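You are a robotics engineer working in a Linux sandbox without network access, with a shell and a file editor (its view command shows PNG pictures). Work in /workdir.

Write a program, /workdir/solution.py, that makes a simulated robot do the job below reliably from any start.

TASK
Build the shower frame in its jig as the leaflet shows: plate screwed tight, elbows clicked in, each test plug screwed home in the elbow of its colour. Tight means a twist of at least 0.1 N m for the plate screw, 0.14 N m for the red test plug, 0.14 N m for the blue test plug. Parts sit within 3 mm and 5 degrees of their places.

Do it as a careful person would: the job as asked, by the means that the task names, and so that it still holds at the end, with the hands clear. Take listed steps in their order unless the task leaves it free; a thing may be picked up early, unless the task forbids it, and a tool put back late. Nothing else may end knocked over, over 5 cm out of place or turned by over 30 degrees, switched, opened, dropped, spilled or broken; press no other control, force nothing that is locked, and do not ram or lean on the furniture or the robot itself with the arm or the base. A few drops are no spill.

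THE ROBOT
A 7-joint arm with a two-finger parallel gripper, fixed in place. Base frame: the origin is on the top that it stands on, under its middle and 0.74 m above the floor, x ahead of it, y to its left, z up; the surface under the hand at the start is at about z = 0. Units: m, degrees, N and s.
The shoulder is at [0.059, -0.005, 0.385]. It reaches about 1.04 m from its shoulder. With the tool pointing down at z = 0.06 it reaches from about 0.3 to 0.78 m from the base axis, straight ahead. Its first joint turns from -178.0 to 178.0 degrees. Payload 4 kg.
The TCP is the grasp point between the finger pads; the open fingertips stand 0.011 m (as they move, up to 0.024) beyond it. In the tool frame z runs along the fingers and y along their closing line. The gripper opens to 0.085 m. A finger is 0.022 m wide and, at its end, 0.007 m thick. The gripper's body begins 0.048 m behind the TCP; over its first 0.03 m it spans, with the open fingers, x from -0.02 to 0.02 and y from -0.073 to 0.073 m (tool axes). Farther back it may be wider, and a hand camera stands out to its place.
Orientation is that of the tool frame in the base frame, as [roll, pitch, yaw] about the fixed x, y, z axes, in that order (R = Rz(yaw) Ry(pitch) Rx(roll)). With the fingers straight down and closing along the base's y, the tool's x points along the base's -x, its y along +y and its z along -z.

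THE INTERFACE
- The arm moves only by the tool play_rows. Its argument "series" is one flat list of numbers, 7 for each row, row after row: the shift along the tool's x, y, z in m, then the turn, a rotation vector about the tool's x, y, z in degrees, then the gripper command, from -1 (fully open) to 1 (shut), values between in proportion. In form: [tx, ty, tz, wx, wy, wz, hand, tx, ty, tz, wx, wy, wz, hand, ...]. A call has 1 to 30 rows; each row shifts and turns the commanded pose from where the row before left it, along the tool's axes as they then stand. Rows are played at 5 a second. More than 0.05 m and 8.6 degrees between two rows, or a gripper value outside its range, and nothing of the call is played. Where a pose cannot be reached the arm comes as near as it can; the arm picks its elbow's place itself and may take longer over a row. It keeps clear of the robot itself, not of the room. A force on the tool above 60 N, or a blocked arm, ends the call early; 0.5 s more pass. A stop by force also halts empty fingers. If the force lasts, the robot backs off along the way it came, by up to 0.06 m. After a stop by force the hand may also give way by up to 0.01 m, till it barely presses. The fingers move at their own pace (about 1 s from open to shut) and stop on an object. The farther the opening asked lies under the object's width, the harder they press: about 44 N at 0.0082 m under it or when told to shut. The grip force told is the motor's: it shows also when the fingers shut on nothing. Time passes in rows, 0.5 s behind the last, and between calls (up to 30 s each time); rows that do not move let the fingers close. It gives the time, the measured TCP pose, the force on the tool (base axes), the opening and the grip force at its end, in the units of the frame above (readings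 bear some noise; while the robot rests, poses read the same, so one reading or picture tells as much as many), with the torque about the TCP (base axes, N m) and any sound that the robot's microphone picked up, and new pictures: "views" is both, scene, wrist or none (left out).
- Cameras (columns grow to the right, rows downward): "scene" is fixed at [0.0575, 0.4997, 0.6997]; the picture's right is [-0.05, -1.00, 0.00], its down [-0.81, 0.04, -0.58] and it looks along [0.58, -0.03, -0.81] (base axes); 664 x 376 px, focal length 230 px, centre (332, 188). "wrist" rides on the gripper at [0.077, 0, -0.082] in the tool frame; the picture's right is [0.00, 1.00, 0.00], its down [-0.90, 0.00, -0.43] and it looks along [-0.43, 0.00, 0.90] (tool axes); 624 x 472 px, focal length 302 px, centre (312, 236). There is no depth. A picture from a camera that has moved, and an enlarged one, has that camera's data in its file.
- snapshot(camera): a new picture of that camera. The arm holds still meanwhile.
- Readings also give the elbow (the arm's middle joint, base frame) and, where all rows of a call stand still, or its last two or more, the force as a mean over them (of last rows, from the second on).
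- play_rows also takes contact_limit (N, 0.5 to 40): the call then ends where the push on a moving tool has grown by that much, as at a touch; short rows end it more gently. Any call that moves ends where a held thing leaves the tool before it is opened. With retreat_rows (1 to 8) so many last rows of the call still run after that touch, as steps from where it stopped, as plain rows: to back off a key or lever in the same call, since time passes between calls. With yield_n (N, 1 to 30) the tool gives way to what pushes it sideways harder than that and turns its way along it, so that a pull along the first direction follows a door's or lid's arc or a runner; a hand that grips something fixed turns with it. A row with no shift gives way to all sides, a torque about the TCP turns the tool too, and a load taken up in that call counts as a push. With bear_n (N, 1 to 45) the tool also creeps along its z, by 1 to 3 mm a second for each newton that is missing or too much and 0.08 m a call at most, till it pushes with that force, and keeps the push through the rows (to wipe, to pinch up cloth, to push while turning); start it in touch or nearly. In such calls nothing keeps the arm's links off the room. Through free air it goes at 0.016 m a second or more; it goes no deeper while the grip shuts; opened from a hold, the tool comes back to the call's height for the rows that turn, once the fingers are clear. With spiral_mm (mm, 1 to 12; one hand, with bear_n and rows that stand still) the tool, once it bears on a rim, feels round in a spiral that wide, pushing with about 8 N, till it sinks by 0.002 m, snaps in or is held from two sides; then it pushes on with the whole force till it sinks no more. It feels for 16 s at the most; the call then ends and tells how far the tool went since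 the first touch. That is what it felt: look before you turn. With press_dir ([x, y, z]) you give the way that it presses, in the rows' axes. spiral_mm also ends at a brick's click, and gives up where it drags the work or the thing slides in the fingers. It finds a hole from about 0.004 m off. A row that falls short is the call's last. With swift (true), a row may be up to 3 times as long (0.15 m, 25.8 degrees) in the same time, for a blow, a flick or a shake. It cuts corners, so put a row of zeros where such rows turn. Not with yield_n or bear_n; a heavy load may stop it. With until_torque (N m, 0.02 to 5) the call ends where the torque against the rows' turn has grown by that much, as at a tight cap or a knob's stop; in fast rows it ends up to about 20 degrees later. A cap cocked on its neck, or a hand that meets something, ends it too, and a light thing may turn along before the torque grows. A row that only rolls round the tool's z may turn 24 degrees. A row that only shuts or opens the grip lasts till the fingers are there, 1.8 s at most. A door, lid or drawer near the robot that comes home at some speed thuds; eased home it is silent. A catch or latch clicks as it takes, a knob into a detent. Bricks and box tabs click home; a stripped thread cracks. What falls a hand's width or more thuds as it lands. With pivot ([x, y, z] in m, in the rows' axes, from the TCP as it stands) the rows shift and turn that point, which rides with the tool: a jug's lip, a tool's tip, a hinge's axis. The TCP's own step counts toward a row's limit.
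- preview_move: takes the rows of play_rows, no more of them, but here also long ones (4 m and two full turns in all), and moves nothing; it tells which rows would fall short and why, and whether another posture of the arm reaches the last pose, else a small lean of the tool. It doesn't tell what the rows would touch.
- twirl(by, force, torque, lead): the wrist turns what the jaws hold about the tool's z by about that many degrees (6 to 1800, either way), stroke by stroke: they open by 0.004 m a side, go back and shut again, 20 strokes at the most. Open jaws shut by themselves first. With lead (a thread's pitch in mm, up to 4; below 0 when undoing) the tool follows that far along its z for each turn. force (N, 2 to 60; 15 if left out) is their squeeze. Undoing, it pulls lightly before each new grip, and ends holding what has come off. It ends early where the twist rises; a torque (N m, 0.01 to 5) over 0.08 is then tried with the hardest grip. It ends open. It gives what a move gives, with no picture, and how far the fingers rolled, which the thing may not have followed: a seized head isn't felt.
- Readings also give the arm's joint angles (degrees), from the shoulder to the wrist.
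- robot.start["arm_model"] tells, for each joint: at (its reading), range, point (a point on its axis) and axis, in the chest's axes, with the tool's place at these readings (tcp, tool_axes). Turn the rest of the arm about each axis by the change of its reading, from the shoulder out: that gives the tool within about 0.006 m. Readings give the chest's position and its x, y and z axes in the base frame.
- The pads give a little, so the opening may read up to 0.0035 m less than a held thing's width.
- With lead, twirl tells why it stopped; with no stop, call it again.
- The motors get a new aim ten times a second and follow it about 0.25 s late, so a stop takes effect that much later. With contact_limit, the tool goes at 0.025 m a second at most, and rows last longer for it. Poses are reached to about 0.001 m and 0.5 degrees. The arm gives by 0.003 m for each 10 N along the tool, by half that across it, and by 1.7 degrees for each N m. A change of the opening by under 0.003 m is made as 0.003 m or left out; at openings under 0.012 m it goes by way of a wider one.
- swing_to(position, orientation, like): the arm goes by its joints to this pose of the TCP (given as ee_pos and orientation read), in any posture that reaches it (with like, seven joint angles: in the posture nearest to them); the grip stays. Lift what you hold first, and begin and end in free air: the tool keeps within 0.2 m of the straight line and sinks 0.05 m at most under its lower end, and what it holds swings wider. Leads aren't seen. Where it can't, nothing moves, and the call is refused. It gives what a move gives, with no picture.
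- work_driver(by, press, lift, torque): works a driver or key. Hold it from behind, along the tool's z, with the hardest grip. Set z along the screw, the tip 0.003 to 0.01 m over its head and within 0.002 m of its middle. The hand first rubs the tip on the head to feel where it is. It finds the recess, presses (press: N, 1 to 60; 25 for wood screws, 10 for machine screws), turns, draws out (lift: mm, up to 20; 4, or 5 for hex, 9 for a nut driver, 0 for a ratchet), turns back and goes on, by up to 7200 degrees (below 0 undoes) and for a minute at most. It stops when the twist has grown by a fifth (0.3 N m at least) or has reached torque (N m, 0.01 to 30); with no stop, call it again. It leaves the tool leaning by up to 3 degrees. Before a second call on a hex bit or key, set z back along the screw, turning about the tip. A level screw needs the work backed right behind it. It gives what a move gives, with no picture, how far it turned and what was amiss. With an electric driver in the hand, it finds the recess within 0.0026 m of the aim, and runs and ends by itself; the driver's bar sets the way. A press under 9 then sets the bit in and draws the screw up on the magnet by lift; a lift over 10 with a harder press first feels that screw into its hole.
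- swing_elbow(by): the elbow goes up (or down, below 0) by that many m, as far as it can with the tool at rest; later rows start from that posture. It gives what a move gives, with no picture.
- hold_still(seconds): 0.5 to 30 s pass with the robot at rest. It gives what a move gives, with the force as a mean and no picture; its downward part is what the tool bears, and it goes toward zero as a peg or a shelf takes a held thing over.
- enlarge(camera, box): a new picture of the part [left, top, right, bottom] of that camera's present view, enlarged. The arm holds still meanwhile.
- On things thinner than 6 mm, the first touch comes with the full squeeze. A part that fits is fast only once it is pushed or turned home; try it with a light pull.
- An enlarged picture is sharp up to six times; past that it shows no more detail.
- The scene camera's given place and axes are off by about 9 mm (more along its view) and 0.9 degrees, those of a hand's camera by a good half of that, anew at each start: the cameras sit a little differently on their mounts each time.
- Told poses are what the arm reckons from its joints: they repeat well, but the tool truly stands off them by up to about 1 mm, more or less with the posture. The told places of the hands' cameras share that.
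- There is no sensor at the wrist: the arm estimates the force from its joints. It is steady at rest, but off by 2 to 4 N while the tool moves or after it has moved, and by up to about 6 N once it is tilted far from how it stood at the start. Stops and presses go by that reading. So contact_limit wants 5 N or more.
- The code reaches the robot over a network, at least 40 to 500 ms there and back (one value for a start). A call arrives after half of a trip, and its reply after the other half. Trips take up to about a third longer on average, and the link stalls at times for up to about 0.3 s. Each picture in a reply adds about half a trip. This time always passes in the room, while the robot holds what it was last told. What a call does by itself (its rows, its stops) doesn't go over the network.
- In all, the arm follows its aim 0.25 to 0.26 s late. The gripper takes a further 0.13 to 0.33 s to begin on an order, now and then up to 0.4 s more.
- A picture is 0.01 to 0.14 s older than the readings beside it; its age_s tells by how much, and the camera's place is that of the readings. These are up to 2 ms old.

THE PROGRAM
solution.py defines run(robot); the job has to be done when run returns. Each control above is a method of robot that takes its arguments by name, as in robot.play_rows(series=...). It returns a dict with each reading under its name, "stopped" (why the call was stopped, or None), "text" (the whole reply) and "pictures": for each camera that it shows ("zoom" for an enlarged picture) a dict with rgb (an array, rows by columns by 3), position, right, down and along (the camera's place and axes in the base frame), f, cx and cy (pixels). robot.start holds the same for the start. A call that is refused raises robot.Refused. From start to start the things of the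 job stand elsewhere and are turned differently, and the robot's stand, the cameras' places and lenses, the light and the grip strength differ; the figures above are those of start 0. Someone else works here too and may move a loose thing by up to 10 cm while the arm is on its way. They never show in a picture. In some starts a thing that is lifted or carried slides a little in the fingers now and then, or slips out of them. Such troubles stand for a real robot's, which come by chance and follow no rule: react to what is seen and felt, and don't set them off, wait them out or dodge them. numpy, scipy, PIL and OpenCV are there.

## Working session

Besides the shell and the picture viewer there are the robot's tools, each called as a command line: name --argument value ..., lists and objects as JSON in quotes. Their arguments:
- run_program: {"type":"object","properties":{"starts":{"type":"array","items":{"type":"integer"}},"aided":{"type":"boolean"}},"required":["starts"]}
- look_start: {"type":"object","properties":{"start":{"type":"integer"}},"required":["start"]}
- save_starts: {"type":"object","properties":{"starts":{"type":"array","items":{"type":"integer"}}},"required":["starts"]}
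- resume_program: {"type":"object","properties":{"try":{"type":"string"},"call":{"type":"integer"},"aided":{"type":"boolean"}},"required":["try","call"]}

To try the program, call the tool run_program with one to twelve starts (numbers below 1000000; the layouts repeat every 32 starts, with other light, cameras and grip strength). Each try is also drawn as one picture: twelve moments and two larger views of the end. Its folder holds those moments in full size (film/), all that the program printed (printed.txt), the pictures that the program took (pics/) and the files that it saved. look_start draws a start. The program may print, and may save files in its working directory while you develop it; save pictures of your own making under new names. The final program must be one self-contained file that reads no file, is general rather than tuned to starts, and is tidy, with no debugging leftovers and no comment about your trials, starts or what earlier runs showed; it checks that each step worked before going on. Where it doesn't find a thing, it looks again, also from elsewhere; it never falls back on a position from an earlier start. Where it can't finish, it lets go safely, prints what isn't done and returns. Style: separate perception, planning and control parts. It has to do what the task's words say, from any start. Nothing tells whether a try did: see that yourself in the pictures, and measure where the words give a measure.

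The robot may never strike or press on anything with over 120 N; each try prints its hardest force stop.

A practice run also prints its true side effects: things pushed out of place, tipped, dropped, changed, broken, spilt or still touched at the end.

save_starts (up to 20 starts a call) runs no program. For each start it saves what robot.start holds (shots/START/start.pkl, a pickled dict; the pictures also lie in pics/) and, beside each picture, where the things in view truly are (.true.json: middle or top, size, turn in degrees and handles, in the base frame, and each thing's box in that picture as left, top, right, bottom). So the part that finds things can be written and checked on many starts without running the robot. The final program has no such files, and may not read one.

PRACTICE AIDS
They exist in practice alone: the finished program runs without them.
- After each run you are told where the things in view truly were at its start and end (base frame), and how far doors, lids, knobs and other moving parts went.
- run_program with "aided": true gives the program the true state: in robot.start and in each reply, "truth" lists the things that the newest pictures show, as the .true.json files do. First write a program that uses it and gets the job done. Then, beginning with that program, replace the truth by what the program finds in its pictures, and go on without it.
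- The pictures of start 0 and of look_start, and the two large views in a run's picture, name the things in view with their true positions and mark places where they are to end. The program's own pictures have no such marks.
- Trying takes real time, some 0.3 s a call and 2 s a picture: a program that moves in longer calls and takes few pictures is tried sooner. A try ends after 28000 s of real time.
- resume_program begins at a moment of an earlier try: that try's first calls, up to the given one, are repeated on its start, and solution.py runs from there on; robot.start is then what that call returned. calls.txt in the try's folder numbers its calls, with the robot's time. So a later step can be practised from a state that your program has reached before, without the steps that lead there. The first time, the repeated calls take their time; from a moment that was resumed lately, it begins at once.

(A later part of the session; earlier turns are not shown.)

```bash
cd /workdir && cat src/70_job.py
```

```text
# =============================================================================
# The job, in the leaflet's order
# =============================================================================

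SCREW_TWIST, PLUG_TWIST = 0.1, 0.3


def either_way(pose):
    return [pose, pose @ turn(EZ, 180)]


def round_about(*radii):
    """Offsets at which to try for a hole: the middle, and then rings round it."""
    return [(0, 0)] + [(radius * np.cos(angle), radius * np.sin(angle)) for ring, radius in enumerate(radii)
                       for angle in np.linspace(0, 2 * np.pi, 5 + 3 * ring)[:-1] + ring]


class Builder(Handler):
    """The steps of the job. Each starts with an empty hand and may be begun anew after a Trouble."""

    def install(self, thing, grasps, seats, guides, height, entry, tries, peeks=(), snug=None, above=1.5 * MM):
        """Takes a part to one of its seats() and sees that it sits there."""
        number = self.fetch(thing, grasps, seats())
        self.line_up(lambda: seats()[number], height, guides, peeks)
        place = self.lower(seats()[number], entry, tries, above=above)
        if snug is not None:
            self.arm.move(shift(*snug) @ place @ inv(self.load.hold), 0.002)
        self.let_go()
        thing.pose = place
        if not self.sits(thing):
            raise Trouble(f"the {thing.name} doesn't sit in its place")

    def sits(self, thing):
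        """Whether a part is seen level and at its height, close to where it should be."""
        place = thing.pose
        thing.lost = not self.refit(thing, self.views_round(thing.middle, 0.15 + 0.5 * thing.size, 2, 25), 4, 3, tilt=1.5)
        off = apply(thing.pose, thing.shape.probes) - apply(place, thing.shape.probes)
        thing.lost |= off[:, 2].max() > 5.5 * MM or np.hypot(*off.mean(0)[:2]) > 4 * MM
        if not thing.lost:
            thing.pose = flat(*thing.pose[:2, 3], place[2, 3], heading(thing.pose[:3, 0]))
        return not thing.lost

    def fit_stud(self, stud, side):
        jig = self.scene.jig
        self.install(stud, stud_grasps(), lambda: either_way(jig.pose @ shift(0, side * 135 * MM, 15 * MM)),
                     [jig], 0.04, 0.022, round_about(1.5), [jig.pose[:3, 1] * -side * 0.065 + (0, 0, 0.015)],
                     snug=jig.pose[:3, :3] @ (1.6, 1.6, 0) * MM, above=3 * MM)

    def fit_noggin(self, noggin, side):
        scene = self.scene

        def seats():
            ends = []
            for stud in scene.studs:
                far = np.sign(stud.pose[:3, 0] @ scene.jig.pose[:3, 0])
                ends.append(apply(stud.pose, (far * side * 60 * MM, 0, 31 * MM)))
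            return either_way(flat(*np.mean(ends, axis=0), heading(ends[1] - ends[0])))

        tries = [(x, 0) for x in (0, 0.6, -0.6, 1.2, -1.2, 1.8, -1.8)]
        peeks = [scene.jig.pose[:3, 1] * s * 0.09 + (0, 0, 0.03) for s in SIDES]
        self.install(noggin, noggin_grasps(), seats, scene.studs, 0.045, 0.035, tries, peeks, above=7 * MM)

    def plate_seat(self):
        scene = self.scene
        return min(either_way(scene.drilled_noggin.pose @ shift(z=32 * MM)),
                   key=lambda pose: pose[:3, 0] @ scene.jig.pose[:3, 1])

    def fit_plate(self):
        scene = self.scene
        self.install(scene.plate, plate_grasps(), lambda: [self.plate_seat()], [scene.drilled_noggin], 0.02, 0.005,
                     [(0, 0)], [scene.jig.pose[:3, 0] * -0.06 + (0, 0, 0.03)], above=3.5 * MM)

    def square_plate(self):
        """Sees that the loose plate lies square over its holes; if it doesn't, shuts the fingers on it."""
        scene, arm = self.scene, self.arm
        scene.plate.pose[2, 3] = self.plate_seat()[2, 3]
        for tries in range(3):
            views = [self.look_down_at(scene.plate.middle, 0.22)]
            if not (self.refit(scene.plate, views, 4, 0)
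                    or self.refit(scene.plate, self.views_round(scene.plate.middle, 0.25), 9, 0)):
                raise Trouble("the mixer plate doesn't show on its noggin")
            self.refit(scene.drilled_noggin, views, 2, 0)
            seat = self.plate_seat()
            distance, angle = gap(scene.plate.pose, seat)
            if distance < 1.3 * MM and angle < 0.7 or tries == 2:
                break
            square = min((seat @ grasp.tool for grasp in pinches([(0, 0, 3, 0, 0)], 52)), key=self.reach.strain)
            tool = shift(*seat[:3, 0] * (inv(seat) @ scene.plate.pose)[0, 3]) @ square
            arm.grip(66 * MM)
            self.travel(shift(z=0.03) @ tool)
            arm.settle(shift(z=0.02) @ tool)
            if arm.move(tool, 0.004, contact_limit=8):
                arm.grip(0)
                arm.move(square, 0.001, rest=1)
                arm.grip(66 * MM)
            arm.move(shift(z=0.04) @ arm.aim, 0.015)
        if distance > 2.5 * MM or angle > 2:
            raise Trouble("the mixer plate lies askew")

    def stand_screw(self, screw):
        """Takes a lying screw slantwise and lets it down into a hole of the stand."""
        stand = self.scene.stand

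        def seats():
            return [stand.pose @ flat(x * MM, 0, 28 * MM, yaw) for x in (-22, 22) for yaw in range(0, 360, 15)]

        if stand.pose is None or not self.refit(stand, [self.look_down_at(stand.middle, 0.18)], 4):
            self.hunt(stand)
        number = self.fetch(screw, slanted_screw_grasps(), seats(), feel=True)
        self.line_up(lambda: seats()[number], 8 * MM, [stand])
        seat = seats()[number]
        tips = apply(seat @ inv(self.load.hold), hand_shape(0.011).probes)[:, 2].min() - stand.pose[2, 3] - 15 * MM
        self.lower(shift(z=-tips) @ seat, 6 * MM + tips, round_about(1.6, 3), 6, 2.5 * MM)
        self.let_go(3 * MM)
        screw.pose = flat(*seat[:2, 3], stand.pose[2, 3] + 23 * MM, 0)

    def insert_screw(self, screw, side):
        """Takes a screw by way of the stand and lets it down through the plate into its insert."""
        if screw.pose is None or screw.lost:
            self.hunt(screw)
        if angle_between(screw.pose[:3, 2], EZ) > 30:
            self.stand_screw(screw)
        self.square_plate()
        mouth = self.plate_seat() @ shift(side * 25 * MM)
        found = fit(bore_shape(), mouth, [self.look_down_at(mouth[:3, 3], 0.15, 0.01)], (2 * MM, 2 * MM, 0, 0, 0, 0))
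        if found.support < 0.4:
            raise Trouble("the insert doesn't show through the plate's hole")
        seat = found.pose @ shift(z=9 * MM)
        screw.pose = flat(*screw.pose[:3, 3], heading(mouth[:3, 0]))
        self.pick(screw, upright_screw_grasps([90]), [seat], height=0.014)
        self.line_up(lambda: seat, 0.016, [])
        self.straighten((0, 0, -0.016))
        self.lower(seat, 0.014, round_about(1.4, 2.6), 6, 2.5 * MM)
        self.let_go(2 * MM, 0.016)
        screw.pose = seat
        if not self.refit(screw, [self.look_at(screw)], 1.5, 3):
            screw.lost = True
            raise Trouble(f"the {screw.name} doesn't stand in its insert")

    def hover_over(self, thing, opening, height, roll):
        """Brings the fingers over the axis of a screw or plug, turned back by roll for a stroke."""
        self.arm.grip(opening)
        self.travel(tool_down(thing.pose[:3, 3] + height * EZ, self.reach.azimuth(thing.pose[:3, 3]) + roll))

    def turn_screw(self, screw, tight):
        """Turns a screw by its head till that is just over the plate, or else on till the pads slide round it."""
        arm, opening = self.arm, 15 * MM
        self.hover_over(screw, opening, 0.04, 110)
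        if not self.refit(screw, [self.look_at(screw)], 2, 3):
            raise Trouble(f"the {screw.name} doesn't show in its insert")
        yaw, plate = heading(arm.aim[:3, 0]), self.plate_seat()[2, 3] + 3 * MM
        arm.settle(tool_down((*screw.pose[:2, 3], screw.pose[2, 3] + 6 * MM + fingertip(opening)), yaw))
        arm.move(tool_down((*screw.pose[:2, 3], plate - 4 * MM + fingertip(opening)), yaw), 0.0015, contact_limit=6)
        touch = arm.pose[2, 3]
        if abs(touch - fingertip(opening) - plate) > 2 * MM:
            raise Trouble(f"the fingers don't get down round the {screw.name}")
        plate, before, stuck = touch - fingertip(opening), None, 0

        def stroke(degrees, rate, clear, **options):
            arm.move(tool_down((*screw.pose[:2, 3], touch + clear), yaw), 0.002, rest=1)
            arm.trust_readings()
            arm.grip(0)
            through = arm.roll(degrees, rate, **options)
            held = arm.opening > 9 * MM
            if not held:
                arm.move(shift(z=4 * MM) @ arm.aim, 0.002)
            arm.grip(opening)
            arm.roll(-((yaw - heading(arm.aim[:3, 0]) + 30) % 360 - 30), rest=1)
            return held, through

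        for _ in range(24):
            left = screw.pose[2, 3] - plate
            if left < 1.3 * MM and not tight:
                return arm.move(shift(z=0.04) @ arm.aim, 0.01)
            degrees = 225 if left > 1.3 * MM else 135
            clear = max(left - 2.5 * MM, 0.25 * MM + min(degrees / 330 * MM, max(left, 0)))
            held, _ = stroke(degrees, 22.5 if left > 1.3 * MM else 15, 0.2 * MM if stuck else clear)
            view = self.look_at(screw)
            if not (self.refit(screw, [view], 0.4, 2) or self.refit(screw, [view], 1.5, 1)):
                raise Trouble(f"the {screw.name} doesn't show in its insert")
            still = before is not None and looks_the_same(before, view, apply(screw.pose, (0, 0, 4 * MM)), 2.8 * MM)
            before, stuck = view, stuck + held if still else 0
            if stuck == 2:
                break
        if stuck < 2 or screw.pose[2, 3] - plate > 1.5 * MM:
            raise Trouble(f"the {screw.name} doesn't go home")
        felt = 0
        for _ in range(8):
            stroke(24, 3, 0)
            felt += stroke(20, 4, 0.2 * MM, until_torque=SCREW_TWIST) == (True, False)
            if felt == 2:
                return arm.move(shift(z=0.04) @ arm.aim, 0.01)
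        raise Trouble(f"the {screw.name} is home, but its twist wasn't felt")

    def elbow_seat(self, colour):
        scene = self.scene
        ring = apply(scene.plate.pose, ((75 if colour == "blue" else -75) * MM, 0, 3 * MM))
        clip = min(apply(scene.clip_noggin.pose, [(s * 75 * MM, 0, 0) for s in SIDES]),
                   key=lambda point: np.linalg.norm(point - ring))
        return flat(*ring, heading(clip - ring))

    def lay_elbow(self, colour):
        """Lays an elbow with its foot in the ring of its colour and its pipe in the clip."""
        scene = self.scene
        views = self.views_round(apply(self.elbow_seat(colour), (0.05, 0, 0)), 0.24, 2)
        for guide in (scene.plate, scene.clip_noggin):
            if not self.refit(guide, views, 4, 0):
                raise Trouble(f"the {guide.name} doesn't show in its place")
        self.install(scene.elbows[colour], elbow_grasps(), lambda: [shift(z=MM) @ self.elbow_seat(colour)], [],
                     0.03, 0.014, round_about(1.2))

    def click_in(self, colour):
        """Presses on an elbow's socket, or beside it if the plug is in it, till it snaps."""
        arm, elbow = self.arm, self.scene.elbows[colour]
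        spot, opening, height = (0, 0, 40 * MM), 19 * MM, 0.012
        if self.scene.plugs[colour].riding:
            spot, opening, height = (36 * MM, 0, 23 * MM), 0, 0.07
        yaw = heading(elbow.pose[:3, 0]) + 180 if opening == 0 else self.reach.azimuth(elbow.pose[:3, 3])
        arm.heard = []
        return self.press_down(tool_down(apply(elbow.pose, spot) + fingertip(opening) * EZ, yaw), opening, height,
                               lambda: "snap" in arm.heard)

    def fit_elbow(self, colour):
        self.lay_elbow(colour)
        if not self.click_in(colour):
            raise Trouble(f"the {colour} elbow didn't click")

    def set_plug(self, colour):
        """Stands a plug in the thread of its elbow."""
        scene, plug, elbow = self.scene, self.scene.plugs[colour], self.scene.elbows[colour]
        if not self.refit(elbow, [self.look_down_at(elbow.pose[:3, 3] + 0.03 * EZ, 0.19)], 3, 0):
            raise Trouble(f"the {elbow.name} doesn't show in its place")
        seats = [flat(*elbow.pose[:2, 3], elbow.pose[2, 3] + 33 * MM, yaw) for yaw in range(0, 360, 30)]
        seat = seats[self.fetch(plug, plug_grasps(), seats)]
        self.line_up(lambda: seat, 0.02, [])
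        self.lower(shift(z=2.5 * MM) @ seat, 9 * MM, round_about(1.2, 2.4), 6, 2.5 * MM, 0)
        self.let_go()
        plug.pose = seat
        plug.lost = not self.refit(plug, [self.look_at(plug)], 1.5, 3)
        if plug.lost:
            raise Trouble(f"the {plug.name} doesn't stand in its elbow")

    def find_plug(self, colour):
        """Sees how a plug stands in its elbow, whichever way it is turned."""
        plug, elbow = self.scene.plugs[colour], self.scene.elbows[colour]
        views = self.views_round(elbow.pose[:3, 3] + 0.05 * EZ, 0.19, 2)
        found = max((fit(plug.shape, shift(z=30 * MM) @ elbow.pose @ turn(EZ, spin), views, (2 * MM, 2 * MM, 3 * MM, 0, 0, 14),
                         self.scene.bodies(plug)) for spin in plug.spins), key=lambda found: found.merit)
        if found.merit < plug.sure:
            raise Trouble(f"the {plug.name} doesn't show in its elbow")
        plug.pose = flat(*found.pose[:3, 3], heading(found.pose[:3, 0]))

    def tighten_plug(self, colour):
        """Turns a plug with the fingers loose round its wing, like a spanner, till the wing pries them apart."""
        arm, plug, elbow = self.arm, self.scene.plugs[colour], self.scene.elbows[colour]
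        out, tight, opening = self.reach.azimuth(plug.pose[:3, 3]), False, 13.5 * MM

        def pries():
            arm.roll(-6)
            for _ in range(8):
                arm.roll(2.5, rest=1)
                if arm.opening > opening + 2.2 * MM:
                    return True
            return False

        for _ in range(16):
            self.secure(colour)
            self.hover_over(plug, opening, 0.07, 50 + wrap(heading(plug.pose[:3, 0]) - out - 50, 180))
            if not self.refit(plug, [self.look_at(plug)], 1.5, 1.5):
                self.find_plug(colour)
                continue
            left = plug.pose[2, 3] - elbow.pose[2, 3] - 27.5 * MM
            if tight and left < 2 * MM:
                return
            yaw = heading(arm.aim[:3, 0]) + wrap(heading(plug.pose[:3, 0]) - heading(arm.aim[:3, 0]), 180)
            tool = tool_down(plug.pose[:3, 3] + (20 * MM + fingertip(opening)) * EZ, yaw)
            arm.settle(shift(z=0.02) @ tool)
            if not arm.move(tool, 0.005, contact_limit=6):
                arm.move(shift(z=0.025) @ arm.aim, 0.01)
                self.find_plug(colour)
                continue
            through = arm.roll(min(190, wrap(yaw - out) + 130), 6.5 if left < 1.8 * MM else 15, until_torque=PLUG_TWIST)
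            tight = (not through or arm.opening > opening + 1.5 * MM) and pries()
            turned = max(0, (yaw - heading(arm.pose[:3, 0]) + 20) % 360 - 30 - 6 * tight)
            arm.roll(-10 - 6 * tight)
            arm.grip(2 * opening)
            arm.move(shift(z=0.025) @ arm.aim, 0.01)
            plug.pose = plug.pose @ turn(EZ, -turned) @ shift(z=-turned / 360 * 1.8 * MM)
        raise Trouble(f"the {plug.name} doesn't go home")

    def secure(self, colour):
        """Clicks an elbow in again, with its plug, if it was heard to pop out."""
        plug, elbow = self.scene.plugs[colour], self.scene.elbows[colour]
        plug.riding |= [sound for sound in self.arm.heard if sound in ("pop", "snap")][-1:] == ["pop"]
        if plug.riding and not (self.sits(elbow) and self.click_in(colour)):
            self.fit_elbow(colour)
        plug.riding = False

    def inspect(self):
        """Measures the finished frame against the jig."""
        scene = self.scene
        places = [(scene.studs[0], 0, -135, 15, 0), (scene.studs[1], 0, 135, 15, 0),
                  (scene.drilled_noggin, 60, 0, 46, 90), (scene.clip_noggin, -60, 0, 46, 90), (scene.plate, 60, 0, 78, 90),
                  (scene.elbows["red"], 60, 75, 81, 0), (scene.elbows["blue"], 60, -75, 81, 0)]
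        self.arm.grip(FULL_OPENING)
        views = self.views_round(apply(scene.jig.pose, (0, 0, 0.06)), 0.33)
        self.refit(scene.jig, views, 1.5, 0)
        for thing, x, y, z, yaw in places:
            thing.pose[2, 3] = scene.jig.pose[2, 3] + z * MM
            seen = self.refit(thing, views, 4, 0)
            distance, angle = min((gap(thing.pose, place) for place in either_way(scene.jig.pose @ flat(x * MM, y * MM, z * MM, yaw))),
                                  key=lambda both: both[1])
            if not seen or distance > 3 * MM or angle > 5:
                print(f"the {thing.name} isn't seen in its place" + f": {distance / MM:.1f} mm, {angle:.1f} degrees off" * seen)

    def steps(self):
        scene, partial = self.scene, functools.partial
        return [("survey of the bench", self.survey),
                *[(f"{name} stud in the jig", lambda i=i: self.fit_stud(scene.studs[i], SIDES[i]))
                  for i, name in enumerate(("right", "left"))],
                ("drilled noggin on the studs", partial(self.fit_noggin, scene.drilled_noggin, 1)),
                ("clip noggin on the studs", partial(self.fit_noggin, scene.clip_noggin, -1)),
                ("mixer plate on the drilled noggin", self.fit_plate),
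                *[(f"{screw.name} in its insert", partial(self.insert_screw, screw, side))
                  for screw, side in zip(scene.screws, SIDES)],
                *[(f"{screw.name} run down", partial(self.turn_screw, screw, False)) for screw in scene.screws],
                ("mixer plate square", self.square_plate),
                *[(f"{screw.name} tight", partial(self.turn_screw, screw, True)) for screw in scene.screws],
                *[(f"{colour} elbow clicked in", partial(self.fit_elbow, colour)) for colour in COLOURS],
                *[step for colour in COLOURS for step in (
                    (f"{colour} test plug in its elbow", partial(self.set_plug, colour)),
                    (f"{colour} test plug tight", partial(self.tighten_plug, colour)))],
                ("inspection of the frame", self.inspect)]

    def free_hand(self):
        """Puts down what the fingers hold, or else lets go and rises a little."""
        arm = self.arm
        if self.load:
            self.put_aside()
        elif arm.pose[2, 3] < 0.17:
            arm.grip(min(FULL_OPENING, max(arm.opening + 5 * MM, 15 * MM)))
            arm.move(shift(*0.04 * way_out(arm.aim)) @ arm.aim, 0.01)

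    def withdraw(self):
        self.free_hand()
        self.arm.grip(FULL_OPENING)
        self.travel(self.reach.polar(0.36, self.reach.azimuth(self.arm.aim[:3, 3]), 0.33))

    def attempt(self, name, step):
        """Tries a step a few times. Tells whether it worked."""
        for tries in range(7):
            try:
                if tries:
                    self.free_hand()
                step()
                return True
            except (Trouble, self.arm.robot.Refused) as trouble:
                print(f"{name}: {trouble}")
        return False


def run(robot):
    builder = Builder(robot)
    steps = builder.steps()
    while steps and builder.attempt(*steps[0]):
        steps.pop(0)
    builder.attempt("hand clear", builder.withdraw)
    print("not done: " + "; ".join(name for name, _ in steps) if steps else "the shower frame is built")
```

```bash
cd /workdir && cat src/60_skills.py src/50_control.py
```

```text
# =============================================================================
# Skills: looking, finding, picking up and putting down
# =============================================================================

class Looker:
    """Takes the hand about by free ways and keeps the scene up to date."""

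    def __init__(self, robot):
        self.arm, self.camera, self.scene = Arm(robot), Camera(), Scene()
        self.reach = Reach(robot.start)
        self.planner = Planner(self.reach, self.scene)
        self.first_picture = robot.start["pictures"]["wrist"]
        self.load, self.overview, self.specks = None, [], []

    def travel(self, goal):
        """Takes the hand to a pose by a free way."""
        arm, step = self.arm, 0.03 if self.load else 0.042
        for _ in range(6):
            up, hops, down = self.planner.route(arm.aim, arm.joints, goal, arm.opening, self.load)
            if gap(up[0], up[-1])[0] > 5 * MM:
                arm.follow(paced(up, step))
                self.check_load()
                continue
            there = all(self.hop(joints) for joints in hops)
            if there and np.any(np.greater(gap(down[0], goal), (0.01 * MM, 0.01))):
                there = arm.follow(paced(down, step), rest=2)
            self.check_load()
            if there:
                return arm.trust_readings()
        raise Trouble(f"the arm didn't get through: {arm.stopped or 'it fell short'}")

    def hop(self, joints):
        """Swings the arm into a posture or, if that is refused, takes the tool along the same way by rows."""
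        arm, reach = self.arm, self.reach
        try:
            return arm.swing(reach.pose_of(joints), joints)
        except arm.robot.Refused:
            return arm.follow(paced([arm.aim, *reach.sweep(arm.joints, joints)[1:]], 0.03), rest=2)

    def visit(self, spots):
        """Takes the open hand to the first of some poses to which there is a free way."""
        self.arm.grip(FULL_OPENING)
        for spot in itertools.islice(spots, 8):
            with contextlib.suppress(NoWay):
                return self.travel(spot)
        raise NoWay("found no place to look from")

    def check_load(self):
        if self.load and self.arm.opening < self.load.width - min(4 * MM, self.load.width / 2):
            thing, hold, _ = self.load
            thing.pose, self.load = self.arm.pose @ hold, None
            thing.pose[2, 3], thing.lost = self.scene.level, True
            raise Trouble(f"the {thing.name} has left the fingers")

    def look(self, point=None, radius=None):
        """A view from where the hand is, enlarged round a point if a radius is given."""
        state = self.arm.pose, self.arm.opening, self.camera, self.load
        box = radius and View(self.first_picture, *state).box_round(point + np.vstack([np.eye(3), -np.eye(3)]) * radius)
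        return View(self.arm.picture(box), *state)

    def look_at(self, thing):
        """A view that is enlarged if the thing is small."""
        return self.look() if thing.size > 0.06 else self.look(thing.middle, thing.size / 2 + 8 * MM)

    def look_down_at(self, point, distance, radius=None):
        """A view from about straight over a point."""
        self.visit(self.planner.viewpoints(point, distance, self.arm.aim, self.camera.mount))
        return self.look(point, radius)

    def sweep(self, azimuths, roll, leans):
        for azimuth, lean in zip(azimuths, itertools.cycle(leans)):
            self.travel(self.reach.polar(0.36, azimuth, 0.36, roll, (lean, -10)))
            self.overview.append(self.look())

    def overlook(self):
        """Sweeps the camera over the whole bench, there and back."""
        scene, self.overview = self.scene, []
        self.arm.grip(FULL_OPENING)
        self.sweep((80, 50, 20, -10), 90, (18, 0))
        jig = scene.jig.pose
        if jig is None:
            matches = scene.chart(self.overview).match(scene.jig.pattern, scene.jig.yaws, scene.vacant, 1)
            jig = matches[0][1] if matches else np.eye(4)
        ahead = heading(jig[:3, 0])
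        self.sweep(np.arange(-40, ahead - 71, -30), 90, (0,))
        self.sweep(np.linspace(ahead - 75, min(ahead + 78, 85), 6), -90, (-18, -18, 0, -18, -8, -8))
        return self.overview

    def survey(self):
        """Calibrates the camera and finds the jig and the kit."""
        arm, scene = self.arm, self.scene
        arm.move(shift(z=max(0, 0.36 - arm.pose[2, 3])) @ arm.pose)
        self.overlook()
        scene.level = self.camera.calibrate(self.overview)
        chart = scene.chart(self.overview)
        if not scene.search(chart, scene.jig):
            raise Trouble("can't find the jig")
        for thing in scene.things:
            if thing.pattern and thing.pose is None:
                scene.search(chart, thing)
        self.specks = scene.specks(chart)
        if all(stud.pose is not None for stud in scene.studs):
            scene.studs.sort(key=lambda stud: stud.pose[:3, 3] @ scene.jig.pose[:3, 1])

    def views_round(self, point, distance, count=3, apart=15):
        """Views of a spot from a few sides, which lie so many degrees apart."""
        views, mount = [], self.camera.mount
        self.arm.grip(FULL_OPENING)
        for spot in self.planner.viewpoints(point, distance, self.arm.aim, mount):
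            eye = (spot @ mount)[:3, 3]
            if all(angle_between(eye - point, view.pose[:3, 3] - point) > apart for view in views):
                with contextlib.suppress(NoWay):
                    self.travel(spot)
                    views.append(self.look())
            if len(views) == count:
                break
        if not views:
            raise NoWay("found no place to look from")
        return views

    def hunt(self, thing):
        """Finds a thing that isn't where it was, or whose place isn't known."""
        last, near = thing.pose, None if thing.pose is None else thing.middle
        thing.pose = None
        try:
            found = self.hunt_screw(thing, near) if thing in self.scene.screws else self.hunt_part(thing, near, last)
        finally:
            thing.lost = thing.pose is None
            thing.pose = last if thing.lost else thing.pose
        if not found:
            raise Trouble(f"can't find the {thing.name}")

    def look_round(self, thing):
        """Sees whether the loose things near one still lie where they did, and finds those that don't."""
        others = [other for other in self.scene.loose_near(thing, 0.2) if not other.lost]
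        view = self.look_down_at(thing.middle, 0.33) if others else None
        for other in others:
            found = fit(other.shape, other.pose, [view], (3 * MM, 3 * MM, 0, 0, 0, 2), self.scene.bodies(other))
            if found.count > 50 and found.support < 0.7 * other.sure:
                with contextlib.suppress(Trouble):
                    self.hunt(other)

    def hunt_part(self, thing, near, last):
        """Looks round a point and then all over the bench: for the thing on its foot, and else on any side."""
        scene = self.scene
        for centre, span in [(near, 0.25)] * (near is not None) + [(scene.jig.pose[:3, 3], 0.7)]:
            views = self.views_round(centre, 0.36, 4) if centre is near else self.overlook()
            if scene.search(scene.chart(views, centre[:2], (span + 0.1, span + 0.1)), thing, 0.68 * (thing.colours is not None)):
                return True
            if centre is near and scene.search_from(views, thing, [last], 0.6):
                return True
            if thing.colours is not None:
                spot = scene.guess(views, thing, centre[:2], span)
                views = self.views_round(spot, 0.19 + 0.45 * thing.size, 5, 28)
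                if scene.search_anyhow(views, thing, spot[:2], 0.06 + 0.6 * thing.size):
                    return True
        return False

    def hunt_screw(self, screw, near):
        """Takes a close look at one speck after another."""
        scene = self.scene

        def specks():
            if near is not None:
                yield from scene.specks(scene.chart(self.views_round(near, 0.27), near[:2], (0.2, 0.2)))[:4]
            while self.specks:
                yield self.specks.pop(0)
            yield from scene.specks(scene.chart(self.overlook()))

        for point in specks():
            with contextlib.suppress(NoWay):
                if scene.vacant(point[None, :2])[0] and scene.search_screw(screw, point, [self.look_down_at(point, 0.17, 0.025)]):
                    return True
        return False

    def refit(self, thing, views, reach, height=1.0, frame=None, tilt=0.0):
        """Corrects a thing's pose, which may be off by reach and height millimetres. Tells whether it showed."""
        others = self.scene.bodies(thing, self.load and self.load.thing)
        slack = (reach * MM, reach * MM, height * MM, tilt, tilt, min(15, np.degrees(2 * reach * MM / thing.size)))
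        found = fit(thing.shape, thing.pose, views, slack, others, shift(*thing.middle) if frame is None else frame)
        if found.support > thing.sure and found.count > 30:
            thing.pose = found.pose
            return True
        return False

    def sight(self, thing, tool):
        """Views a thing from near, if it can be done with the hand turned like the given tool pose."""
        distance, mount = 0.15 + 0.5 * thing.size, self.camera.mount
        spots = [shift(*(thing.middle - apply(tool, mount[:3, 3] + scale * distance * turn(EY, -22)[:3, 2]))) @ tool
                 for scale in (1, 1.15, 0.9, 1.4)]
        self.visit(spot for spot in itertools.chain(spots, self.planner.viewpoints(thing.middle, distance, tool, mount))
                   if self.planner.effort(spot) < 2.5 and self.planner.clearance(spot, FULL_OPENING) > 0.015)
        return self.look_at(thing)


class Handler(Looker):
    """Picks things up and sets them down."""

    def fetch(self, thing, grasps, seats, **how):
        """Takes a thing up for one of the seats, by way of free bench if it lies badly. Returns that seat's number."""
        planner, screw = self.planner, thing in self.scene.screws
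        for moved in range(4):
            if thing.pose is None or thing.lost:
                self.hunt(thing)
            self.look_round(thing)
            if planner.choose(thing, grasps, seats, 3 if screw and not moved else np.inf):
                break
            if screw:
                spots = planner.clear_spots(thing, lying_screw(0, 0, 0, 0), [grasps[:1]], seats[0][:3, 3])
                self.set_down(spots[self.pick(thing, lying_screw_grasps(), spots, **how)])
            else:
                grasp, spots = planner.way_to_clear(thing)
                self.set_down(spots[self.pick(thing, [grasp], spots)])
        return self.pick(thing, grasps, seats, **how)

    def approach(self, thing, grasps, seats):
        """Brings the open fingers over a thing, looking as they go. Returns the grasp, the seat and the way left."""
        def plan():
            choice = self.planner.choose(thing, grasps, seats)
            if choice is None:
                raise Trouble(f"found no way to take the {thing.name}")
            return choice

        for _ in range(3):
            if thing.pose is None or thing.lost:
                self.hunt(thing)
            tilt = 4.0 * (thing not in self.scene.screws and thing.size < 0.1 and angle_between(thing.pose[:3, 2], EZ) > 5)
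            thing.lost = not self.refit(thing, [self.sight(thing, plan()[0].on(thing))], 8, 1.5, tilt=tilt)
            if thing.lost:
                continue
            grasp, seat, opening = plan()
            tool, body = grasp.on(thing), apply(thing.pose, thing.shape.probes)
            near = body[np.linalg.norm(body - tool[:3, 3], axis=1) < 0.12]
            rise = (near[:, 2].max() + 0.012 - apply(tool, hand_shape(round(opening, 3)).probes)[:, 2].min()) * way_out(tool)
            self.arm.grip(opening)
            self.planner.failed.append(tool)
            self.travel(shift(*rise) @ tool)
            thing.lost = not self.refit(thing, [self.look_at(thing)], 3, tilt=tilt)
            if not thing.lost:
                return grasp, seat, rise
        raise Trouble(f"the {thing.name} isn't where it was seen")

    def pick(self, thing, grasps, seats, feel=False, height=0.012):
        """Takes a thing up so that it can go on one of the seats. Returns that seat's number.

        With feel, the fingertips go down till they touch what the thing lies on.
        """
        arm = self.arm
        grasp, seat, rise = self.approach(thing, grasps, seats)
        tool = grasp.on(thing)
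        arm.settle(shift(*rise) @ tool)
        if arm.move(shift(z=4 * MM * feel) @ tool, 0.005, contact_limit=9) and feel:
            arm.move(shift(z=-3 * MM) @ tool, 0.0015, contact_limit=6)
            thing.pose[2, 3] += np.clip((arm.pose - tool)[2, 3], -1.5 * MM, 1.5 * MM)
        if (arm.pose - tool)[2, 3] > 3 * MM:
            raise Trouble(f"the fingers met something on their way down to the {thing.name}")
        self.lift(thing, grasp, height)
        self.planner.failed.pop()
        return [other is seat for other in seats].index(True)

    def lift(self, thing, grasp, height):
        """Shuts the fingers on a thing, raises it a little and sees how it sits."""
        arm = self.arm
        arm.grip(0)
        tumbled = thing not in self.scene.screws and angle_between(thing.pose[:3, 2], EZ) > 15
        wider = 2 * MM + 3 * MM * tumbled + 0.035 * abs(grasp.askew[1, 2])
        if not (3 * MM < arm.opening if grasp.rough else -4 * MM < arm.opening - grasp.width < wider):
            thing.lost = tumbled
            raise Trouble(f"the fingers closed to {arm.opening / MM:.0f} mm on the {thing.name}")
        width = 6 * MM if grasp.rough else min(arm.opening, grasp.width)
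        self.load = Load(thing, grasp.askew @ inv(arm.pose) @ thing.pose, width)
        arm.move(shift(z=height) @ arm.aim, 0.008, rest=1)
        if not grasp.rough:
            self.weigh_up(self.look_at_load())

    def look_at_load(self):
        self.check_load()
        self.load.thing.pose = self.arm.pose @ self.load.hold
        return self.look_at(self.load.thing)

    def weigh_up(self, view):
        """Sees how the load sits in the fingers, where it may have slid."""
        thing, hold, width = self.load
        pads = view.tool @ shift(z=fingertip(view.opening) - min(0.01, width / 3))

        def settled(pose, slide, sag):
            return fit(thing.shape, pose, [view], (slide, 1.5 * MM, slide, 1.5, sag, 1.5), frame=pads)

        found = settled(view.tool @ hold, MM, 1.5)
        slid = settled(settled(view.tool @ hold, 2.5 * MM if thing.size < 0.03 else 14 * MM, 10).pose, MM, 1.5)
        found = slid if slid.support > found.support + (0.15 if thing.size < 0.03 else 0.03) else found
        if found.support < thing.sure:
            raise Trouble(f"can't make out the {thing.name} in the fingers")
        self.load = Load(thing, inv(view.tool) @ found.pose, width)

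    def straighten(self, tip):
        """Takes a round load to hang along the fingers, its tip where it was seen, if it nearly does."""
        hold = self.load.hold
        if angle_between(hold[:3, 2], -EZ) < 4:
            straight = tool_down((0, 0, 0), heading(hold[:3, 0]))
            self.load = self.load._replace(hold=shift(*(apply(hold, tip) - apply(straight, tip))) @ straight)

    def line_up(self, seat, height, guides, peeks=()):
        """Brings the load to a height over seat(), which follows the guides as they are seen again."""
        views = []
        for peek in peeks:
            spots = [shift(*np.multiply(peek, scale)) @ shift(z=height) @ seat() @ inv(self.load.hold)
                     for scale in (1, 0.7, 0.4)]
            for spot in [spot for spot in spots if self.planner.is_free([spot, spot], 0.015, self.arm.opening, self.load)][:1]:
                self.travel(spot)
                views.append(self.look())
        self.travel(shift(z=height) @ seat() @ inv(self.load.hold))
        views.append(self.look_at_load())
        self.weigh_up(views[-1])
        for guide in guides:
            self.refit(guide, views, 2, frame=seat() if len(guides) == 1 else None)

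    def lower(self, seat, entry, offsets, force=10, above=1.5 * MM, beyond=2.5 * MM):
        """Sets the load on its seat, slowly from the entry height on. Returns the seat as it was felt.

        Where the load is pushed aside on its way it follows that push; where it meets a rim it tries beside it.
        """
        arm, offsets, followed = self.arm, list(offsets), 0
        place = seat @ shift(*(np.array(offsets.pop(0)) * MM))
        while True:
            tool = place @ inv(self.load.hold)
            arm.settle(shift(z=entry) @ tool)
            arm.move(shift(z=-beyond) @ tool, 0.002, contact_limit=force)
            self.check_load()
            left = arm.pose @ self.load.hold - place
            if left[2, 3] < above:
                return place
            if np.hypot(*left[:2, 3]) > 0.9 * MM and followed < 3:
                place, followed = shift(*(1.3 * left[:2, 3])) @ place, followed + 1
            elif offsets:
                place = seat @ shift(*(np.array(offsets.pop(0)) * MM))
            else:
                raise Trouble(f"the {self.load.thing.name} stays {left[2, 3] / MM:.0f} mm over its seat")

    def let_go(self, spare=4 * MM, rise=0.05):
        """Opens the fingers and rises clear of the load."""
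        arm, (thing, hold, _) = self.arm, self.load
        thing.pose, self.load = arm.pose @ hold, None
        arm.grip(min(FULL_OPENING, max(arm.opening + 2 * spare + 2 * MM, 13 * MM)))
        arm.move(shift(*rise * way_out(arm.aim)) @ arm.aim, 0.02, rest=1)

    def put_aside(self):
        """Sets the load down on free bench."""
        thing, hold, width = self.load
        thing.pose = self.arm.pose @ hold
        spots = self.planner.places_to_release(thing, Grasp(inv(hold), width, (), 0))
        if not spots:
            raise Trouble(f"found no free place for the {thing.name}")
        self.set_down(spots[0])

    def set_down(self, spot):
        thing = self.load.thing
        self.travel(shift(z=0.02) @ spot @ inv(self.load.hold))
        self.arm.move(shift(z=-4 * MM) @ spot @ inv(self.load.hold), 0.003, contact_limit=7)
        self.check_load()
        self.let_go()
        thing.lost = thing not in self.scene.screws

    def press_down(self, tool, opening, height, done):
        """Comes down from a height and presses with the fingertips, harder and harder till done() is true."""
        arm = self.arm
        arm.grip(opening)
        self.travel(shift(z=height) @ tool)
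        arm.settle(shift(z=height - 2 * MM) @ tool)
        if not arm.move(shift(z=-5 * MM) @ tool, 0.002, contact_limit=6):
            for force in (25, 35, 45):
                if not done():
                    arm.bear(force)
            if not done():
                arm.move(shift(z=-2.5 * MM) @ arm.aim, 0.001, rest=2)
            arm.bear(2)
        arm.move(shift(z=0.03 + height) @ arm.aim, 0.01)
        return done()


# =============================================================================
# Control: the arm, the fingers and the hand's camera
# =============================================================================

class Arm:
    """Turns poses into rows and keeps the newest readings."""

    def __init__(self, robot):
        self.robot = robot
        self.order, self.heard = -1.0, []
        self._note(robot.start)
        self.aim = self.pose

    def follow(self, poses, rest=0, wary=True, **options):
        """Plays a row for each pose and then still rows. Tells whether the arm got through."""
        poses = list(poses)
        poses += (poses[-1:] or [self.aim]) * rest
        for first in range(0, len(poses), 30):
            series, chain = [], [self.aim]
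            for pose in poses[first:first + 30]:
                step = inv(self.aim) @ pose
                along, about = step[:3, 3].round(4), np.degrees(rotvec(step)).round(2)
                self.aim = self.aim @ twist([*along, *np.radians(about)])
                series += [*along, *about, self.order]
                chain.append(self.aim)
            self._note(self.robot.play_rows(series=[float(v) for v in series], **options))
            if wary and "leant on" in self.reply["text"]:
                self.aim = nearest_on(chain, self.pose)
                passed = np.argmin([np.dot(gap(pose, self.aim), (1, MM)) for pose in chain])
                self.follow(paced([self.aim, *chain[passed::-1]], 0.03), wary=False)
                raise Trouble("the arm touched something and has backed off")
            distance, angle = gap(self.aim, self.pose)
            if self.stopped or distance > 8 * MM or angle > 3:
                self.aim = self.pose if "measured one" in (self.stopped or "") else nearest_on(chain, self.pose)
                return False
        return True

    def move(self, goal, step=0.04, rest=0, **options):
        """Goes to a pose in a straight line."""
        return self.follow(paced([self.aim, goal], step), rest, **options)

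    def swing(self, goal, joints):
        """Goes to a pose by the joints, into the posture nearest to the given one. Tells whether it got there."""
        angles = Rotation.from_matrix(goal[:3, :3]).as_euler("xyz", degrees=True)
        self.call("swing_to", position=goal[:3, 3].tolist(), orientation=angles.tolist(), like=joints.tolist())
        if self.stopped or gap(goal, self.pose)[0] > 8 * MM:
            return False
        self.aim = goal
        return True

    def roll(self, degrees, rate=22.5, rest=0, **options):
        """Turns the hand about its fingers, clockwise as seen from behind, by rate degrees a row at most."""
        count = max(1, int(np.ceil(abs(degrees) / rate)))
        return self.follow([self.aim @ turn(EZ, degrees * (i + 1) / count) for i in range(count)], rest, **options)

    def bear(self, force):
        """Pushes along the fingers with a force for a moment."""
        self.call("play_rows", series=[0, 0, 0, 0, 0, 0, self.order] * 7, bear_n=force)

    def trust_readings(self):
        """At rest in free air, draws the reckoned aim towards the pose that is read."""
        share = np.clip(gap(self.aim, self.pose)[0] / (1.5 * MM), 0.25, 0.9)
        position = blend(self.aim, self.pose, share)[:3, 3]
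        self.aim = blend(self.aim, self.pose, 0.3)
        self.aim[:3, 3] = position

    def settle(self, goal):
        """Goes to a pose in free air, a second time if it lands beside it."""
        for _ in range(3):
            self.move(goal, 0.008, rest=1)
            self.trust_readings()
            if np.hypot(*(goal - self.pose)[:2, 3]) < 0.7 * MM:
                return

    def grip(self, opening):
        order = float(np.clip(1 - 2 * opening / FULL_OPENING, -1, 1))
        if order != self.order or abs(opening - self.opening) > 2 * MM:
            self.order = order
            self.follow([], rest=1)

    def call(self, control, **arguments):
        """Uses a control that moves the arm by itself."""
        self._note(getattr(self.robot, control)(**arguments))
        self.aim = self.pose

    def picture(self, box=None):
        reply = self.robot.snapshot(camera="wrist") if box is None else self.robot.enlarge(camera="wrist", box=box)
        self._listen(reply)
        return reply["pictures"]["wrist" if box is None else "zoom"]

    def _listen(self, reply):
        self.heard += re.findall("[a-z]+", str(reply.get("heard", "")))

    def _note(self, reply):
        self.reply = reply
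        self.pose = shift(*reply["ee_pos"])
        self.pose[:3, :3] = Rotation.from_euler("xyz", reply["orientation"], degrees=True).as_matrix()
        self.opening, self.joints = reply["gripper_width"], np.array(reply["joint angles"], float)
        self.force = np.array(reply.get("mean force", reply["force"]))
        self.stopped = reply.get("stopped")
        self._listen(reply)


def nearest_on(chain, pose):
    """Where on a chain of commanded poses the arm has stopped, or its own pose if that is far off."""
    options = [blend(a, b, share) for a, b in zip(chain, chain[1:]) for share in np.linspace(0, 1, 9)]
    best = min(options, key=lambda option: np.dot(gap(option, pose), (1, MM)))
    return best if np.dot(gap(best, pose), (1, MM)) < 5 * MM else pose
```

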